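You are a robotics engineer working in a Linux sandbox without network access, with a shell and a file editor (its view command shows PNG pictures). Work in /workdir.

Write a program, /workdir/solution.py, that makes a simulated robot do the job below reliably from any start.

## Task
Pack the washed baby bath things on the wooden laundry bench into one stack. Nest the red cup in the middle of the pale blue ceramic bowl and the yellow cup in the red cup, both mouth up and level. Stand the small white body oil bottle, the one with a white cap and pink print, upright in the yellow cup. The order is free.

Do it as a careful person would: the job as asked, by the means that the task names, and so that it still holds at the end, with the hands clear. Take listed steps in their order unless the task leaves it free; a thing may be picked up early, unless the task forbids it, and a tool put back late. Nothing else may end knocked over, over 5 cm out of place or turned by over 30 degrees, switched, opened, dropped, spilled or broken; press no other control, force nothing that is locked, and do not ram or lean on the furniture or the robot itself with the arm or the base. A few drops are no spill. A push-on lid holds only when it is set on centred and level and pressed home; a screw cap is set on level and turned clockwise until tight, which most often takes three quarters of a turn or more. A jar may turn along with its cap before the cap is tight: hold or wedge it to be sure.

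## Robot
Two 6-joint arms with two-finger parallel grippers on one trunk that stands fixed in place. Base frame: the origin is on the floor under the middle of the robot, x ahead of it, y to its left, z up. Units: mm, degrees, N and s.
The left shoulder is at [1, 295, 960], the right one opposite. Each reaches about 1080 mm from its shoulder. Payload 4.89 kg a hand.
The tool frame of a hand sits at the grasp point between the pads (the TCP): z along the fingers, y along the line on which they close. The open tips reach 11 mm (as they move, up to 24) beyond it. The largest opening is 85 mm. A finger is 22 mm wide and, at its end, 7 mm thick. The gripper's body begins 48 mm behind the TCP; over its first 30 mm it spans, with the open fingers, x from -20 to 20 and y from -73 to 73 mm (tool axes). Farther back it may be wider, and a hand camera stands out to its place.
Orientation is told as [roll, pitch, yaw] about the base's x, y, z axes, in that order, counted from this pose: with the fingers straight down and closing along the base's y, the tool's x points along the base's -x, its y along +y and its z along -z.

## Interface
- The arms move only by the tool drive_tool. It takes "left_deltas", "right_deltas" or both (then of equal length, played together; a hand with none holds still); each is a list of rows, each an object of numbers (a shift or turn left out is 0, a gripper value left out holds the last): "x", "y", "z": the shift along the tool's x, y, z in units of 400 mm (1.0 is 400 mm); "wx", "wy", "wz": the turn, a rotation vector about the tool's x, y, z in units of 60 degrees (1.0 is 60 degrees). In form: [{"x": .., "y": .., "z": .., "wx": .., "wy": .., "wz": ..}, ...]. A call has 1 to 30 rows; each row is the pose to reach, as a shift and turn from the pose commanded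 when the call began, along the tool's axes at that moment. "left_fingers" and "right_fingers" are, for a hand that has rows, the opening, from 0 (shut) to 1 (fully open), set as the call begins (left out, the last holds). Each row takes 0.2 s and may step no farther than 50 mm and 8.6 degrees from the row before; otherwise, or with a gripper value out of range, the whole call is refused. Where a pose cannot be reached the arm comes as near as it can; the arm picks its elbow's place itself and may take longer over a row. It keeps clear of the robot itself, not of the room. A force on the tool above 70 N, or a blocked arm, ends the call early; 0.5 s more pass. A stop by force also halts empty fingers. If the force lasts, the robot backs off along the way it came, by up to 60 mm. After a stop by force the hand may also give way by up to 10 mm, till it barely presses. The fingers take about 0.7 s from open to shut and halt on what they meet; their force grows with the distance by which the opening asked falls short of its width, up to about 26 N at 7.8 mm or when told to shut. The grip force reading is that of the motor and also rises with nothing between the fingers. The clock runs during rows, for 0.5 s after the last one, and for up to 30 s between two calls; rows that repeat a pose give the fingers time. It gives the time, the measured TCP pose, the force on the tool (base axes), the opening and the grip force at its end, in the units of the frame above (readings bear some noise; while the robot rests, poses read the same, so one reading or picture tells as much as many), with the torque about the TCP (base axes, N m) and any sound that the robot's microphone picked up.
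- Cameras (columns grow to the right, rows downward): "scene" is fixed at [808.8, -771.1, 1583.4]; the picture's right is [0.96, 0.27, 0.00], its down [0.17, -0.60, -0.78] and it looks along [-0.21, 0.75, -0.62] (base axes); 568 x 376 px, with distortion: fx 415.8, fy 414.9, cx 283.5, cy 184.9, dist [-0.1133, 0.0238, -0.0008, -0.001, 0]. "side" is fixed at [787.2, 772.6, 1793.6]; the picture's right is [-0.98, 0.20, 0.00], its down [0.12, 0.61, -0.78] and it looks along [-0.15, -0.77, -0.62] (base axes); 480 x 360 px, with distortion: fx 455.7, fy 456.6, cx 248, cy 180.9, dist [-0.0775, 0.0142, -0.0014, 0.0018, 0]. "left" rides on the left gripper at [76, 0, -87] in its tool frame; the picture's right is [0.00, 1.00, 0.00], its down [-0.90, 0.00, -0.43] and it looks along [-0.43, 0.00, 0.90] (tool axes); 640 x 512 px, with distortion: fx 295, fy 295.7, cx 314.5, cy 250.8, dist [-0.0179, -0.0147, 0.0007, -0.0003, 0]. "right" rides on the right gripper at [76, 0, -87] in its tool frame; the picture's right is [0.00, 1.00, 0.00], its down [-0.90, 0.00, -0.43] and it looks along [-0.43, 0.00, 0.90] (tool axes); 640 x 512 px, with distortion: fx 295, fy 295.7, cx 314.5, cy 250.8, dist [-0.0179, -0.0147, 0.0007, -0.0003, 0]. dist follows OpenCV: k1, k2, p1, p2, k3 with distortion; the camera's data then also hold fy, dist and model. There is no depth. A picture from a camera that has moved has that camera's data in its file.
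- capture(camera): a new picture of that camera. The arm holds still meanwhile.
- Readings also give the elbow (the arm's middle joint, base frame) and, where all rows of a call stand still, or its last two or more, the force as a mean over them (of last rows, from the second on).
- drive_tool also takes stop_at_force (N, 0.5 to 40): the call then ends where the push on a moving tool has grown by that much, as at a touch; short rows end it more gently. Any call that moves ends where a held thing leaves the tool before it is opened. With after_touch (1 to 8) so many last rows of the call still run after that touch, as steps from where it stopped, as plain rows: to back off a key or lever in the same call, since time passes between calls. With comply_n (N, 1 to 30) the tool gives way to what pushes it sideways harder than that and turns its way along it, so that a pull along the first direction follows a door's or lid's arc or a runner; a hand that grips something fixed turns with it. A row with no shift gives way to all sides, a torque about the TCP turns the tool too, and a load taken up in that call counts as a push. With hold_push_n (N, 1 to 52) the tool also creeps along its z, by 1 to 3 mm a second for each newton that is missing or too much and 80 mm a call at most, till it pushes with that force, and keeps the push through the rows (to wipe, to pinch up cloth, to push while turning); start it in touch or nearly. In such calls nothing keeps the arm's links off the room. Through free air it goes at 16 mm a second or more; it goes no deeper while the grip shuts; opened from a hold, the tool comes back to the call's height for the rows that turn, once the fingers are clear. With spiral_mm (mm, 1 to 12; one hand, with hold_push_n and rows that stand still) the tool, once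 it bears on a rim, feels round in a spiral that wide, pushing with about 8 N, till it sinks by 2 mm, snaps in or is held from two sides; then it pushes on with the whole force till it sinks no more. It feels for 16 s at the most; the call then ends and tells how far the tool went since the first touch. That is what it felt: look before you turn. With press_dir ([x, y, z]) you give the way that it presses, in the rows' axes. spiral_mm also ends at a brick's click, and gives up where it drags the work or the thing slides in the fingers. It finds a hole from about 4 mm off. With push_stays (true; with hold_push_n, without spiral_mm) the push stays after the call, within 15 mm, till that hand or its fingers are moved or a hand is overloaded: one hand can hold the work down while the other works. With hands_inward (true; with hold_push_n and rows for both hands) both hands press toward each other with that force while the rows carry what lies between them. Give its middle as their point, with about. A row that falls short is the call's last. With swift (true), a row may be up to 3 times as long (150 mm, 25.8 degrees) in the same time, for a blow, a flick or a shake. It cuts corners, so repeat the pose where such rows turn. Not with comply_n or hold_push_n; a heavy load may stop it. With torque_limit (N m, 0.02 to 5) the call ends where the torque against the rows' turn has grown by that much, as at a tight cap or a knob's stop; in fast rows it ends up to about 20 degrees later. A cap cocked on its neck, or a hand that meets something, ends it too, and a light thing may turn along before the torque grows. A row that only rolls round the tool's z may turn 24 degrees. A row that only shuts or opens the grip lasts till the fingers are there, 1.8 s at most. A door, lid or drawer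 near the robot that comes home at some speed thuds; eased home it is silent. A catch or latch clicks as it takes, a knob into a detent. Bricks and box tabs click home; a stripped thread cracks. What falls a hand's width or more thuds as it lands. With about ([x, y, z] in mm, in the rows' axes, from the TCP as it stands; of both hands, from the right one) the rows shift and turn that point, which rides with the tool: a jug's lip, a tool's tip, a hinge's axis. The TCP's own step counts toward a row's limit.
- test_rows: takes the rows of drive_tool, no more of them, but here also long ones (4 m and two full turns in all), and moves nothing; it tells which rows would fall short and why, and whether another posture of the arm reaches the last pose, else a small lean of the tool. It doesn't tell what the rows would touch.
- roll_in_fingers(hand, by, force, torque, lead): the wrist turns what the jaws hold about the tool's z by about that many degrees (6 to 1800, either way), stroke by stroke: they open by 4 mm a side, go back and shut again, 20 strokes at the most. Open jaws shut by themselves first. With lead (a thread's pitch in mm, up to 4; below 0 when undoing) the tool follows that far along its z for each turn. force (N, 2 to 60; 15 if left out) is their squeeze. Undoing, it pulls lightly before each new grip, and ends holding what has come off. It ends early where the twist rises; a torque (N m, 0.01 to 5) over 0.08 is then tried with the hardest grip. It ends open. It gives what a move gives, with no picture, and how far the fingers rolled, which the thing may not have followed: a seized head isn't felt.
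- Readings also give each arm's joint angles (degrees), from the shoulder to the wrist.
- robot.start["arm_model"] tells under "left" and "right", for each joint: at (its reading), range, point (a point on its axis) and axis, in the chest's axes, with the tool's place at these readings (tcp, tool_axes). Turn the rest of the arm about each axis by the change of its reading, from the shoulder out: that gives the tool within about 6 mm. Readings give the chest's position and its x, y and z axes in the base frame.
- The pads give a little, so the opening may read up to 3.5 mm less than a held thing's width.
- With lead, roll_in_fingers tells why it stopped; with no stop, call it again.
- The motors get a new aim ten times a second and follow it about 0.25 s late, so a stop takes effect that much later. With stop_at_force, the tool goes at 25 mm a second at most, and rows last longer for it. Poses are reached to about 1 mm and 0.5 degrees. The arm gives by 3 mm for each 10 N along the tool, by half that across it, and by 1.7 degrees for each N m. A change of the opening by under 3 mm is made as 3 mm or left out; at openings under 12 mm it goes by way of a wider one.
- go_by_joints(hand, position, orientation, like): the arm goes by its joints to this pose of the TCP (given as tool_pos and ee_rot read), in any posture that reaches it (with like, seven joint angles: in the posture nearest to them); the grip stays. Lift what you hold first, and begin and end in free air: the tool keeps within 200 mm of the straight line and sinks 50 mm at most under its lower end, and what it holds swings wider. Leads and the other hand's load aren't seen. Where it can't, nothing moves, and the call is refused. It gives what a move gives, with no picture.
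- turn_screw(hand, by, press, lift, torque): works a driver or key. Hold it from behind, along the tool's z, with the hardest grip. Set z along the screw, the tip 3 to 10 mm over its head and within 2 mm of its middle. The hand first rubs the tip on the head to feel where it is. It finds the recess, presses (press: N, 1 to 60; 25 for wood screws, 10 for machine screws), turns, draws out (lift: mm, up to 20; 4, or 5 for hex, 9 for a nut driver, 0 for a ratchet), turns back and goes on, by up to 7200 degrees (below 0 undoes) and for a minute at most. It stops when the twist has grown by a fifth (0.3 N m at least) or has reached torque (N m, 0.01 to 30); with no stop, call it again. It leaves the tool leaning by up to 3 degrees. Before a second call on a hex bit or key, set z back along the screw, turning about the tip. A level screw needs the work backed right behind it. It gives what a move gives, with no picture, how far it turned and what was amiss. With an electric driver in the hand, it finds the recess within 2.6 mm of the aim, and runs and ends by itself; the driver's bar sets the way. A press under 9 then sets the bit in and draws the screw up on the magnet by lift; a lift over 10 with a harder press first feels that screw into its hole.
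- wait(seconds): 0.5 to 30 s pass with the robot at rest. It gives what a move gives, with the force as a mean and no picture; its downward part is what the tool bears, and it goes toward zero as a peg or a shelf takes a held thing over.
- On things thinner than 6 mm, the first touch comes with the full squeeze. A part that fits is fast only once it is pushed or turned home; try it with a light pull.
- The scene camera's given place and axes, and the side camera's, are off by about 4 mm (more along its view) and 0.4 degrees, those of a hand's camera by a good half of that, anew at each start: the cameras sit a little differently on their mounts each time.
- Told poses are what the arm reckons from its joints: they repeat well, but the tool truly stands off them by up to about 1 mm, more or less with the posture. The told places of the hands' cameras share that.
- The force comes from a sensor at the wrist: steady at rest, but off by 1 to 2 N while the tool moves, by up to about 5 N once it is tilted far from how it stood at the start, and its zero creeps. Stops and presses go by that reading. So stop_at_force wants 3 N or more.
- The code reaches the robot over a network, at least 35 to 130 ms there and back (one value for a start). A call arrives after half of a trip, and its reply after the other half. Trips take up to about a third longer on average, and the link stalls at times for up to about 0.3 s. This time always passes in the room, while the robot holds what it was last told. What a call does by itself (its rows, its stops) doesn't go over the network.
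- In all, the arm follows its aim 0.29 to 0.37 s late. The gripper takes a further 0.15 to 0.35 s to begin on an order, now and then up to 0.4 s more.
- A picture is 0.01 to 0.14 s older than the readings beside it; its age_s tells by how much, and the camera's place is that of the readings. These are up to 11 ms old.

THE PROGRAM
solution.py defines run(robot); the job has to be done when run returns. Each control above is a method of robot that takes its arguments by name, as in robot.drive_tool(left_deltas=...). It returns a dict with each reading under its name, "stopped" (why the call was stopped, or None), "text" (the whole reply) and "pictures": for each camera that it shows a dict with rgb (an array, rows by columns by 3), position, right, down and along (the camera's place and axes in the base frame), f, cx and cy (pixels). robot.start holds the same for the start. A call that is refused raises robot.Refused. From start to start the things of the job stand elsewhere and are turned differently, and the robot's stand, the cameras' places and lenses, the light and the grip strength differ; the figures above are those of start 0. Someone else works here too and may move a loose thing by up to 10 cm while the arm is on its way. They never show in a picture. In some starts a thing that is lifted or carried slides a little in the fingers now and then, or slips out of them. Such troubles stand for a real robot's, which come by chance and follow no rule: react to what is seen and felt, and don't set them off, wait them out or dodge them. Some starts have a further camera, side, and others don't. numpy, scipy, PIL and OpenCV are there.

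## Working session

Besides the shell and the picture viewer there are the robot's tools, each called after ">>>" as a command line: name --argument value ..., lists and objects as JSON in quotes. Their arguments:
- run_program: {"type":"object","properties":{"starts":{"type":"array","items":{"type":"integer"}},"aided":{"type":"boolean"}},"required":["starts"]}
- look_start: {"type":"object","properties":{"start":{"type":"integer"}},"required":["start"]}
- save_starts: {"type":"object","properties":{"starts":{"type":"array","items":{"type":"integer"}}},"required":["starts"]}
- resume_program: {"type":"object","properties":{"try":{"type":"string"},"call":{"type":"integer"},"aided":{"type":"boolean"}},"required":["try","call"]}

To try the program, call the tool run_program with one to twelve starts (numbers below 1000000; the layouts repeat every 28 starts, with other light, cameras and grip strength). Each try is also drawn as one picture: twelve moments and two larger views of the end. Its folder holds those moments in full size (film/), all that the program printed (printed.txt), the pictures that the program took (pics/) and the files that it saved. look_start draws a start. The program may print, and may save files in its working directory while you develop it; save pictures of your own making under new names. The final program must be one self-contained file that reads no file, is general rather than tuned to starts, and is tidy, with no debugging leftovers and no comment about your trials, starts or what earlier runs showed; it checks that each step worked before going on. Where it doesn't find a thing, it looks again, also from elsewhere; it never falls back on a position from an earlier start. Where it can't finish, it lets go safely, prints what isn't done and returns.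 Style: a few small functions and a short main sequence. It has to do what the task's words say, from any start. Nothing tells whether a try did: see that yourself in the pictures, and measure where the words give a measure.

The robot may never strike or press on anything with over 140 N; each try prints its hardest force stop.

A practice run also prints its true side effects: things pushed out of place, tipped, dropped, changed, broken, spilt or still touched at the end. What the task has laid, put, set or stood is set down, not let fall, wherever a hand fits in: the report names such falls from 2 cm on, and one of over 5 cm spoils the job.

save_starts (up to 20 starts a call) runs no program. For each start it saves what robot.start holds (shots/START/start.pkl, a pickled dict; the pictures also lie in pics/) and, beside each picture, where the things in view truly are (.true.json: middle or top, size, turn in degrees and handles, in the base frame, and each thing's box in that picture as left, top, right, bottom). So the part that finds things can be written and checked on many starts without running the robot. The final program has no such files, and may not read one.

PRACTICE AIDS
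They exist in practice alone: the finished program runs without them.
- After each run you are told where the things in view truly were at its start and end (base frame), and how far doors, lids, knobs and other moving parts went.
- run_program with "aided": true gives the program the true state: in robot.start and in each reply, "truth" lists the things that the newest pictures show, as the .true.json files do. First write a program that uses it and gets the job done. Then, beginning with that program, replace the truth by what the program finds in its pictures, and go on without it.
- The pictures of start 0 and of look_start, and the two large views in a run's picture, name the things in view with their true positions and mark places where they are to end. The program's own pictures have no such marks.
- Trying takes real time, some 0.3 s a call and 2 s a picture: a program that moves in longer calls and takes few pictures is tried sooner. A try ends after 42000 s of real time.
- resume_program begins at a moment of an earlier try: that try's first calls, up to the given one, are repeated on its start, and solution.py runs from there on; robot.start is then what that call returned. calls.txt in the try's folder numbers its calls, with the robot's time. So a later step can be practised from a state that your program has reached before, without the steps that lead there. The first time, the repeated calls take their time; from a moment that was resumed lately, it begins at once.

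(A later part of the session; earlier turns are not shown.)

>>> run_program --starts '[153,154,155,156,157,158,159,160,161,162,163,164]' --aided true

```text
start 153: the program ran to its end; ended at 156 s after 73 calls; force stops 0; side effects: none; picture: runs/015_start153/film.png
truly, at the start (base frame, mm): stacking cup middle [885.0, 39.0, 923.0], turned 116.0 degrees; rinse bowl middle [717.0, 139.0, 930.0], turned -97.0 degrees; stacking cup middle [729.0, -51.0, 923.0], turned -97.0 degrees; travel bottle middle [1009.0, 92.0, 952.0], turned 4.0 degrees; yellow cup top [729.0, -51.0, 904.0], turned -97.0 degrees; leather shoe middle [744.0, 372.0, 949.0], turned 2.0 degrees; alkaline battery middle [810.0, -205.0, 911.0], turned -90.0 degrees; rechargeable battery middle [810.0, -260.0, 911.0], turned -90.0 degrees; battery tray middle [810.0, -260.0, 906.0], turned -90.0 degrees; rechargeable battery middle [810.0, -315.0, 911.0], turned -90.0 degrees
truly, at the end (base frame, mm): stacking cup middle [718.0, 139.0, 927.0], turned 121.0 degrees; rinse bowl middle [717.0, 139.0, 930.0], turned -97.0 degrees; stacking cup middle [718.0, 139.0, 931.0], turned -85.0 degrees; travel bottle middle [719.0, 138.0, 964.0], turned 7.0 degrees; yellow cup top [718.0, 139.0, 912.0], turned -85.0 degrees; leather shoe middle [744.0, 372.0, 949.0], turned 2.0 degrees
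truly, parts that move: battery tester button slides from 0 (shut) to 3 (open) mm: -0 at the start, -0 to -0 on the way, -0 at the end; battery charger switch slides from 0 (shut) to 12 (open) mm: 0 at the start, 0 to 0 on the way, 0 at the end; polishing brush turns from 0 (shut) to 360 (open) degrees: -0 at the start, -0 to -0 on the way, -0 at the end; tester slot spring slides from 0 (shut) to 4 (open) mm: -0 at the start, -0 to -0 on the way, -0 at the end; detector test button slides from 0 (shut) to 3 (open) mm: -0 at the start, -0 to -0 on the way, -0 at the end; detector battery lid turns from 0 (shut) to 105 (open) degrees: -0 at the start, -0 to -0 on the way, -0 at the end; charger left slot spring slides from 0 (shut) to 4 (open) mm: -0 at the start, -0 to -0 on the way, -0 at the end; charger right slot spring slides from 0 (shut) to 4 (open) mm: -0 at the start, -0 to -0 on the way, -0 at the end
The stack is complete.

start 154: the program ran to its end; ended at 225 s after 95 calls; force stops 0; side effects: none; picture: runs/015_start154/film.png
truly, at the start (base frame, mm): stacking cup middle [863.0, 110.0, 923.0], turned 0.0 degrees; rinse bowl middle [730.0, 83.0, 930.0], turned -20.0 degrees; stacking cup middle [660.0, -353.0, 923.0], turned -13.0 degrees; travel bottle middle [921.0, -51.0, 952.0], turned -37.0 degrees; yellow cup top [660.0, -353.0, 904.0], turned -13.0 degrees; alkaline battery middle [810.0, -255.0, 911.0], turned -90.0 degrees; rechargeable battery middle [810.0, -310.0, 911.0], turned -90.0 degrees
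truly, at the end (base frame, mm): stacking cup middle [730.0, 85.0, 927.0], turned 8.0 degrees; rinse bowl middle [730.0, 84.0, 930.0], turned -20.0 degrees; stacking cup middle [730.0, 86.0, 931.0], turned 32.0 degrees; travel bottle middle [729.0, 85.0, 964.0], turned -27.0 degrees; yellow cup top [730.0, 86.0, 912.0], turned 32.0 degrees; leather shoe middle [744.0, 322.0, 949.0], turned 2.0 degrees
truly, parts that move: polishing brush turns from 0 (shut) to 360 (open) degrees: -0 at the start, -0 to -0 on the way, -0 at the end; battery tester button slides from 0 (shut) to 3 (open) mm: -0 at the start, -0 to -0 on the way, -0 at the end; shoe polisher switch slides from 0 (shut) to 12 (open) mm: 0 at the start, 0 to 0 on the way, 0 at the end; tester slot spring slides from 0 (shut) to 4 (open) mm: -0 at the start, -0 to -0 on the way, -0 at the end; detector test button slides from 0 (shut) to 3 (open) mm: -0 at the start, -0 to -0 on the way, -0 at the end; detector battery lid turns from 0 (shut) to 105 (open) degrees: -0 at the start, -0 to -0 on the way, -0 at the end; battery charger switch slides from 0 (shut) to 12 (open) mm: 0 at the start, 0 to 0 on the way, 0 at the end; charger left slot spring slides from 0 (shut) to 4 (open) mm: -0 at the start, -0 to -0 on the way, -0 at the end
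Looking again: the red cup is not where it was.
The stack is complete.

start 155: the program ran to its end; ended at 173 s after 75 calls; force stops 0; side effects: none; picture: runs/015_start155/film.png
truly, at the start (base frame, mm): stacking cup middle [863.0, 110.0, 923.0], turned 0.0 degrees; rinse bowl middle [703.0, 58.0, 930.0], turned 100.0 degrees; stacking cup middle [703.0, -135.0, 923.0], turned 91.0 degrees; travel bottle middle [1008.0, -147.0, 952.0], turned -41.0 degrees; yellow cup top [703.0, -135.0, 904.0], turned 91.0 degrees
truly, at the end (base frame, mm): stacking cup middle [702.0, 61.0, 927.0], turned -81.0 degrees; rinse bowl middle [703.0, 59.0, 930.0], turned 100.0 degrees; stacking cup middle [701.0, 61.0, 931.0], turned 109.0 degrees; travel bottle middle [703.0, 60.0, 964.0], turned -31.0 degrees; yellow cup top [701.0, 61.0, 912.0], turned 109.0 degrees; leather shoe middle [744.0, 322.0, 949.0], turned 2.0 degrees
truly, parts that move: polishing brush turns from 0 (shut) to 360 (open) degrees: -0 at the start, -0 to -0 on the way, -0 at the end; battery tester button slides from 0 (shut) to 3 (open) mm: -0 at the start, -0 to -0 on the way, -0 at the end; tester slot spring slides from 0 (shut) to 4 (open) mm: -0 at the start, -0 to -0 on the way, -0 at the end; battery charger switch slides from 0 (shut) to 12 (open) mm: 0 at the start, 0 to 0 on the way, 0 at the end; shoe polisher switch slides from 0 (shut) to 12 (open) mm: 0 at the start, 0 to 0 on the way, 0 at the end; detector test button slides from 0 (shut) to 3 (open) mm: -0 at the start, -0 to -0 on the way, -0 at the end; detector battery lid turns from 0 (shut) to 105 (open) degrees: -0 at the start, -0 to -0 on the way, -0 at the end; charger right slot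 spring slides from 0 (shut) to 4 (open) mm: -0 at the start, -0 to -0 on the way, -0 at the end
The stack is complete.

start 156: the program ran to its end; ended at 169 s after 76 calls; force stops 0; side effects: none; picture: runs/015_start156/film.png
truly, at the start (base frame, mm): stacking cup middle [885.0, -1.0, 923.0], turned 96.0 degrees; rinse bowl middle [714.0, -43.0, 930.0], turned 143.0 degrees; stacking cup middle [683.0, -276.0, 923.0], turned -161.0 degrees; travel bottle middle [868.0, 75.0, 952.0], turned -19.0 degrees; yellow cup top [683.0, -276.0, 904.0], turned -161.0 degrees; leather shoe middle [744.0, 272.0, 949.0], turned 2.0 degrees; travel bottle cap middle [868.0, 75.0, 999.0], turned -19.0 degrees; leather shoe middle [851.0, 262.0, 949.0], turned 2.0 degrees
truly, at the end (base frame, mm): stacking cup middle [714.0, -44.0, 927.0], turned 60.0 degrees; rinse bowl middle [714.0, -44.0, 930.0], turned 143.0 degrees; stacking cup middle [715.0, -43.0, 931.0], turned -145.0 degrees; travel bottle middle [715.0, -42.0, 964.0], turned 21.0 degrees; yellow cup top [715.0, -43.0, 912.0], turned -145.0 degrees
truly, parts that move: polishing brush turns from 0 (shut) to 360 (open) degrees: -0 at the start, -0 to -0 on the way, -0 at the end; shoe polisher switch slides from 0 (shut) to 12 (open) mm: 0 at the start, 0 to 0 on the way, 0 at the end; tester slot spring slides from 0 (shut) to 4 (open) mm: -0 at the start, -0 to -0 on the way, -0 at the end; battery tester button slides from 0 (shut) to 3 (open) mm: -0 at the start, -0 to -0 on the way, -0 at the end; detector test button slides from 0 (shut) to 3 (open) mm: -0 at the start, -0 to -0 on the way, -0 at the end; detector battery lid turns from 0 (shut) to 105 (open) degrees: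 -0 at the start, -0 to -0 on the way, -0 at the end; battery charger switch slides from 0 (shut) to 12 (open) mm: 0 at the start, 0 to 0 on the way, 0 at the end; charger left slot spring slides from 0 (shut) to 4 (open) mm: -0 at the start, -0 to -0 on the way, -0 at the end
The stack is complete.

start 157: the program ran to its end; ended at 155 s after 73 calls; force stops 0; side effects: none; picture: runs/015_start157/film.png
truly, at the start (base frame, mm): stacking cup middle [863.0, 160.0, 923.0], turned 0.0 degrees; rinse bowl middle [694.0, 102.0, 930.0], turned -39.0 degrees; stacking cup middle [682.0, -59.0, 923.0], turned -101.0 degrees; travel bottle middle [1000.0, 109.0, 952.0], turned 57.0 degrees; yellow cup top [682.0, -59.0, 904.0], turned -101.0 degrees; leather shoe middle [744.0, 372.0, 949.0], turned 2.0 degrees
truly, at the end (base frame, mm): stacking cup middle [692.0, 100.0, 927.0], turned 56.0 degrees; rinse bowl middle [693.0, 101.0, 930.0], turned -39.0 degrees; stacking cup middle [692.0, 100.0, 931.0], turned -89.0 degrees; travel bottle middle [692.0, 101.0, 964.0], turned 60.0 degrees; yellow cup top [692.0, 100.0, 912.0], turned -89.0 degrees; leather shoe middle [744.0, 372.0, 949.0], turned 2.0 degrees
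truly, parts that move: battery tester button slides from 0 (shut) to 3 (open) mm: -0 at the start, -0 to -0 on the way, -0 at the end; tester slot spring slides from 0 (shut) to 4 (open) mm: -0 at the start, -0 to -0 on the way, -0 at the end; battery charger switch slides from 0 (shut) to 12 (open) mm: 0 at the start, 0 to 0 on the way, 0 at the end; polishing brush turns from 0 (shut) to 360 (open) degrees: -0 at the start, -0 to -0 on the way, -0 at the end; charger left slot spring slides from 0 (shut) to 4 (open) mm: -0 at the start, -0 to -0 on the way, -0 at the end; detector test button slides from 0 (shut) to 3 (open) mm: -0 at the start, -0 to -0 on the way, -0 at the end; detector battery lid turns from 0 (shut) to 105 (open) degrees: -0 at the start, -0 to -0 on the way, -0 at the end; charger right slot spring slides from 0 (shut) to 4 (open) mm: -0 at the start, -0 to -0 on the way, -0 at the end
The stack is complete.

start 158: the program ran to its end; ended at 187 s after 77 calls; force stops 0; side effects: none; picture: runs/015_start158/film.png
truly, at the start (base frame, mm): stacking cup middle [913.0, 160.0, 923.0], turned 0.0 degrees; rinse bowl middle [736.0, 109.0, 930.0], turned 25.0 degrees; stacking cup middle [715.0, -230.0, 923.0], turned 164.0 degrees; travel bottle middle [878.0, 13.0, 952.0], turned 37.0 degrees; yellow cup top [715.0, -230.0, 904.0], turned 164.0 degrees
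truly, at the end (base frame, mm): stacking cup middle [735.0, 108.0, 927.0], turned -75.0 degrees; rinse bowl middle [736.0, 109.0, 930.0], turned 25.0 degrees; stacking cup middle [735.0, 108.0, 931.0], turned -166.0 degrees; travel bottle middle [736.0, 108.0, 964.0], turned 42.0 degrees; yellow cup top [735.0, 108.0, 912.0], turned -166.0 degrees
truly, parts that move: battery tester button slides from 0 (shut) to 3 (open) mm: -0 at the start, -0 to -0 on the way, -0 at the end; polishing brush turns from 0 (shut) to 360 (open) degrees: -0 at the start, -0 to -0 on the way, -0 at the end; battery charger switch slides from 0 (shut) to 12 (open) mm: 0 at the start, 0 to 0 on the way, 0 at the end; tester slot spring slides from 0 (shut) to 4 (open) mm: -0 at the start, -0 to -0 on the way, -0 at the end; detector test button slides from 0 (shut) to 3 (open) mm: -0 at the start, -0 to -0 on the way, -0 at the end; detector battery lid turns from 0 (shut) to 105 (open) degrees: -0 at the start, -0 to -0 on the way, -0 at the end; shoe polisher switch slides from 0 (shut) to 12 (open) mm: 0 at the start, 0 to 0 on the way, 0 at the end; charger left slot spring slides from 0 (shut) to 4 (open) mm: -0 at the start, -0 to -0 on the way, -0 at the end
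The stack is complete.

start 159: the program ran to its end; ended at 378 s after 155 calls; force stops 0; side effects: none; picture: runs/015_start159/film.png
truly, at the start (base frame, mm): stacking cup middle [863.0, 110.0, 923.0], turned 0.0 degrees; rinse bowl middle [737.0, -11.0, 930.0], turned -71.0 degrees; stacking cup middle [678.0, -313.0, 923.0], turned 59.0 degrees; travel bottle middle [952.0, 38.0, 952.0], turned 31.0 degrees; yellow cup top [678.0, -313.0, 904.0], turned 59.0 degrees; leather shoe middle [744.0, 322.0, 949.0], turned 2.0 degrees; leather shoe middle [851.0, 312.0, 949.0], turned 2.0 degrees; alkaline battery middle [810.0, -255.0, 911.0], turned -90.0 degrees; rechargeable battery middle [810.0, -310.0, 911.0], turned -90.0 degrees; battery tray middle [810.0, -310.0, 906.0], turned -90.0 degrees; tester slot spring middle [826.0, -180.0, 926.0], slid to -0.0 (shut 0.0, open 4.0); rechargeable battery middle [810.0, -365.0, 911.0], turned -90.0 degrees
truly, at the end (base frame, mm): stacking cup middle [738.0, -7.0, 927.0], turned -103.0 degrees; rinse bowl middle [738.0, -8.0, 930.0], turned -71.0 degrees; stacking cup middle [738.0, -7.0, 931.0], turned 81.0 degrees; travel bottle middle [742.0, -5.0, 964.0], turned 43.0 degrees; yellow cup top [738.0, -7.0, 912.0], turned 81.0 degrees; leather shoe middle [744.0, 322.0, 949.0], turned 2.0 degrees
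truly, parts that move: tester slot spring slides from 0 (shut) to 4 (open) mm: -0 at the start, -0 to -0 on the way, -0 at the end; polishing brush turns from 0 (shut) to 360 (open) degrees: -0 at the start, -0 to -0 on the way, -0 at the end; battery tester button slides from 0 (shut) to 3 (open) mm: -0 at the start, -0 to -0 on the way, -0 at the end; battery charger switch slides from 0 (shut) to 12 (open) mm: 0 at the start, 0 to 0 on the way, 0 at the end; shoe polisher switch slides from 0 (shut) to 12 (open) mm: 0 at the start, 0 to 0 on the way, 0 at the end; detector test button slides from 0 (shut) to 3 (open) mm: -0 at the start, -0 to -0 on the way, -0 at the end; detector battery lid turns from 0 (shut) to 105 (open) degrees: -0 at the start, -0 to -0 on the way, -0 at the end; charger left slot spring slides from 0 (shut) to 4 (open) mm: -0 at the start, -0 to -0 on the way, -0 at the end
Looking again: the bowl is not to be seen.
Looking again: the bottle is not seated in the yellow cup.
The stack is complete.

start 160: the program ran to its end; ended at 213 s after 94 calls; force stops 0; side effects: none; picture: runs/015_start160/film.png
truly, at the start (base frame, mm): stacking cup middle [913.0, 110.0, 923.0], turned 0.0 degrees; rinse bowl middle [764.0, 2.0, 930.0], turned 50.0 degrees; stacking cup middle [707.0, -251.0, 923.0], turned -1.0 degrees; travel bottle middle [916.0, -34.0, 952.0], turned -74.0 degrees; yellow cup top [707.0, -251.0, 904.0], turned -1.0 degrees
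truly, at the end (base frame, mm): stacking cup middle [763.0, 4.0, 927.0], turned -77.0 degrees; rinse bowl middle [764.0, 4.0, 930.0], turned 50.0 degrees; stacking cup middle [763.0, 4.0, 931.0], turned 19.0 degrees; travel bottle middle [764.0, 4.0, 964.0], turned -79.0 degrees; yellow cup top [763.0, 4.0, 912.0], turned 19.0 degrees
truly, parts that move: battery tester button slides from 0 (shut) to 3 (open) mm: -0 at the start, -0 to -0 on the way, -0 at the end; polishing brush turns from 0 (shut) to 360 (open) degrees: -0 at the start, -0 to -0 on the way, -0 at the end; tester slot spring slides from 0 (shut) to 4 (open) mm: -0 at the start, -0 to -0 on the way, -0 at the end; detector test button slides from 0 (shut) to 3 (open) mm: -0 at the start, -0 to -0 on the way, -0 at the end; detector battery lid turns from 0 (shut) to 105 (open) degrees: -0 at the start, -0 to -0 on the way, -0 at the end; battery charger switch slides from 0 (shut) to 12 (open) mm: 0 at the start, 0 to 0 on the way, 0 at the end; charger left slot spring slides from 0 (shut) to 4 (open) mm: -0 at the start, -0 to -0 on the way, -0 at the end; charger right slot spring slides from 0 (shut) to 4 (open) mm: -0 at the start, -0 to -0 on the way, -0 at the end
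Looking again: the yellow cup is not where it was.
The stack is complete.

start 161: the program ran to its end; ended at 298 s after 128 calls; force stops 0; side effects: none; picture: runs/015_start161/film.png
truly, at the start (base frame, mm): stacking cup middle [883.0, 6.0, 923.0], turned 56.0 degrees; rinse bowl middle [703.0, -85.0, 930.0], turned 169.0 degrees; stacking cup middle [701.0, -253.0, 923.0], turned -12.0 degrees; travel bottle middle [794.0, 102.0, 952.0], turned 171.0 degrees; yellow cup top [701.0, -253.0, 904.0], turned -12.0 degrees; travel bottle cap middle [794.0, 102.0, 999.0], turned 171.0 degrees; rechargeable battery middle [810.0, -310.0, 911.0], turned -90.0 degrees; alkaline battery middle [810.0, -255.0, 911.0], turned -90.0 degrees; rechargeable battery middle [810.0, -365.0, 911.0], turned -90.0 degrees; battery tray middle [810.0, -310.0, 906.0], turned -90.0 degrees
truly, at the end (base frame, mm): stacking cup middle [703.0, -84.0, 927.0], turned 42.0 degrees; rinse bowl middle [703.0, -83.0, 930.0], turned 169.0 degrees; stacking cup middle [703.0, -84.0, 931.0], turned 4.0 degrees; travel bottle middle [702.0, -86.0, 964.0], turned -178.0 degrees; yellow cup top [703.0, -84.0, 912.0], turned 4.0 degrees; leather shoe middle [744.0, 322.0, 949.0], turned 2.0 degrees
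truly, parts that move: polishing brush turns from 0 (shut) to 360 (open) degrees: -0 at the start, -0 to -0 on the way, -0 at the end; battery tester button slides from 0 (shut) to 3 (open) mm: -0 at the start, -0 to -0 on the way, -0 at the end; tester slot spring slides from 0 (shut) to 4 (open) mm: -0 at the start, -0 to -0 on the way, -0 at the end; battery charger switch slides from 0 (shut) to 12 (open) mm: 0 at the start, 0 to 0 on the way, 0 at the end; shoe polisher switch slides from 0 (shut) to 12 (open) mm: 0 at the start, 0 to 0 on the way, 0 at the end; charger left slot spring slides from 0 (shut) to 4 (open) mm: -0 at the start, -0 to -0 on the way, -0 at the end; detector test button slides from 0 (shut) to 3 (open) mm: -0 at the start, -0 to -0 on the way, -0 at the end; detector battery lid turns from 0 (shut) to 105 (open) degrees: -0 at the start, -0 to -0 on the way, -0 at the end
Looking again: the bottle would not go into its place.
The stack is complete.

start 162: the program ran to its end; ended at 155 s after 74 calls; force stops 0; side effects: none; picture: runs/015_start162/film.png
truly, at the start (base frame, mm): stacking cup middle [871.0, 39.0, 923.0], turned 96.0 degrees; rinse bowl middle [708.0, 32.0, 930.0], turned -40.0 degrees; stacking cup middle [663.0, -275.0, 923.0], turned -58.0 degrees; travel bottle middle [674.0, -120.0, 952.0], turned -25.0 degrees; yellow cup top [663.0, -275.0, 904.0], turned -58.0 degrees; travel bottle cap middle [674.0, -120.0, 999.0], turned -25.0 degrees; rechargeable battery middle [810.0, -310.0, 911.0], turned -90.0 degrees; alkaline battery middle [810.0, -255.0, 911.0], turned -90.0 degrees
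truly, at the end (base frame, mm): stacking cup middle [709.0, 32.0, 927.0], turned 95.0 degrees; rinse bowl middle [708.0, 32.0, 930.0], turned -40.0 degrees; stacking cup middle [709.0, 32.0, 931.0], turned -28.0 degrees; travel bottle middle [710.0, 33.0, 964.0], turned -5.0 degrees; yellow cup top [709.0, 32.0, 912.0], turned -28.0 degrees; leather shoe middle [744.0, 322.0, 949.0], turned 2.0 degrees
truly, parts that move: polishing brush turns from 0 (shut) to 360 (open) degrees: -0 at the start, -0 to -0 on the way, -0 at the end; battery tester button slides from 0 (shut) to 3 (open) mm: -0 at the start, -0 to -0 on the way, -0 at the end; tester slot spring slides from 0 (shut) to 4 (open) mm: -0 at the start, -0 to -0 on the way, -0 at the end; battery charger switch slides from 0 (shut) to 12 (open) mm: 0 at the start, 0 to 0 on the way, 0 at the end; shoe polisher switch slides from 0 (shut) to 12 (open) mm: 0 at the start, 0 to 0 on the way, 0 at the end; detector test button slides from 0 (shut) to 3 (open) mm: -0 at the start, -0 to -0 on the way, -0 at the end; detector battery lid turns from 0 (shut) to 105 (open) degrees: -0 at the start, -0 to -0 on the way, -0 at the end; charger left slot spring slides from 0 (shut) to 4 (open) mm: -0 at the start, -0 to -0 on the way, -0 at the end
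The stack is complete.

start 163: the program ran to its end; ended at 722 s after 300 calls; force stops 0; side effects: none; picture: runs/015_start163/film.png
truly, at the start (base frame, mm): stacking cup middle [886.0, -78.0, 923.0], turned 104.0 degrees; rinse bowl middle [690.0, -141.0, 930.0], turned -139.0 degrees; stacking cup middle [709.0, -361.0, 923.0], turned 17.0 degrees; travel bottle middle [886.0, -298.0, 952.0], turned 66.0 degrees; yellow cup top [709.0, -361.0, 904.0], turned 17.0 degrees; rechargeable battery middle [810.0, -360.0, 911.0], turned -90.0 degrees; rechargeable battery middle [810.0, -415.0, 911.0], turned -90.0 degrees; battery tray middle [810.0, -360.0, 906.0], turned -90.0 degrees; alkaline battery middle [810.0, -305.0, 911.0], turned -90.0 degrees; travel bottle cap middle [886.0, -298.0, 999.0], turned 66.0 degrees
truly, at the end (base frame, mm): stacking cup middle [689.0, -146.0, 927.0], turned 121.0 degrees; rinse bowl middle [692.0, -144.0, 930.0], turned -140.0 degrees; stacking cup middle [704.0, -362.0, 923.0], turned 14.0 degrees; travel bottle middle [886.0, -298.0, 952.0], turned 66.0 degrees; yellow cup top [704.0, -362.0, 904.0], turned 14.0 degrees
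truly, parts that move: polishing brush turns from 0 (shut) to 360 (open) degrees: -0 at the start, -0 to -0 on the way, -0 at the end; shoe polisher switch slides from 0 (shut) to 12 (open) mm: 0 at the start, 0 to 0 on the way, 0 at the end; tester slot spring slides from 0 (shut) to 4 (open) mm: -0 at the start, -0 to -0 on the way, -0 at the end; battery tester button slides from 0 (shut) to 3 (open) mm: -0 at the start, -0 to -0 on the way, -0 at the end; detector test button slides from 0 (shut) to 3 (open) mm: -0 at the start, -0 to -0 on the way, -0 at the end; detector battery lid turns from 0 (shut) to 105 (open) degrees: -0 at the start, -0 to -0 on the way, -0 at the end; battery charger switch slides from 0 (shut) to 12 (open) mm: 0 at the start, 0 to 0 on the way, 0 at the end; charger left slot spring slides from 0 (shut) to 4 (open) mm: -0 at the start, -0 to -0 on the way, -0 at the end
Looking again: the bowl is not to be seen.
Looking again: the yellow cup is not where it was.
Looking again: the yellow cup is not where it was.
Looking again: the yellow cup is not where it was.
Looking again: the yellow cup is not where it was.
Looking again: the bowl is not to be seen.
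Looking again: the yellow cup is not where it was.
Looking again: the yellow cup is not where it was.
Looking again: the yellow cup is not where it was.
Looking again: the yellow cup is not where it was.
Looking again: the yellow cup is not where it was.
Looking again: the yellow cup is not where it was.
Not done: at the last look the stack still lacked the yellow cup, the bottle.

start 164: the program ran to its end; ended at 234 s after 95 calls; force stops 0; side effects: none; picture: runs/015_start164/film.png
truly, at the start (base frame, mm): stacking cup middle [863.0, 160.0, 923.0], turned 0.0 degrees; rinse bowl middle [716.0, 47.0, 930.0], turned 48.0 degrees; stacking cup middle [669.0, -188.0, 923.0], turned -42.0 degrees; travel bottle middle [999.0, 114.0, 952.0], turned -145.0 degrees; yellow cup top [669.0, -188.0, 904.0], turned -42.0 degrees; leather shoe middle [744.0, 372.0, 949.0], turned 2.0 degrees
truly, at the end (base frame, mm): stacking cup middle [714.0, 46.0, 927.0], turned 65.0 degrees; rinse bowl middle [716.0, 46.0, 930.0], turned 48.0 degrees; stacking cup middle [714.0, 46.0, 931.0], turned -21.0 degrees; travel bottle middle [712.0, 45.0, 964.0], turned -141.0 degrees; yellow cup top [714.0, 46.0, 912.0], turned -21.0 degrees; leather shoe middle [744.0, 372.0, 949.0], turned 2.0 degrees
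truly, parts that move: battery tester button slides from 0 (shut) to 3 (open) mm: -0 at the start, -0 to -0 on the way, -0 at the end; tester slot spring slides from 0 (shut) to 4 (open) mm: -0 at the start, -0 to -0 on the way, -0 at the end; battery charger switch slides from 0 (shut) to 12 (open) mm: 0 at the start, 0 to 0 on the way, 0 at the end; polishing brush turns from 0 (shut) to 360 (open) degrees: -0 at the start, -0 to -0 on the way, -0 at the end; detector test button slides from 0 (shut) to 3 (open) mm: -0 at the start, -0 to -0 on the way, -0 at the end; detector battery lid turns from 0 (shut) to 105 (open) degrees: -0 at the start, -0 to -0 on the way, -0 at the end; shoe polisher switch slides from 0 (shut) to 12 (open) mm: 0 at the start, 0 to 0 on the way, 0 at the end; charger left slot spring slides from 0 (shut) to 4 (open) mm: -0 at the start, -0 to -0 on the way, -0 at the end
Looking again: the red cup is not where it was.
The stack is complete.
```

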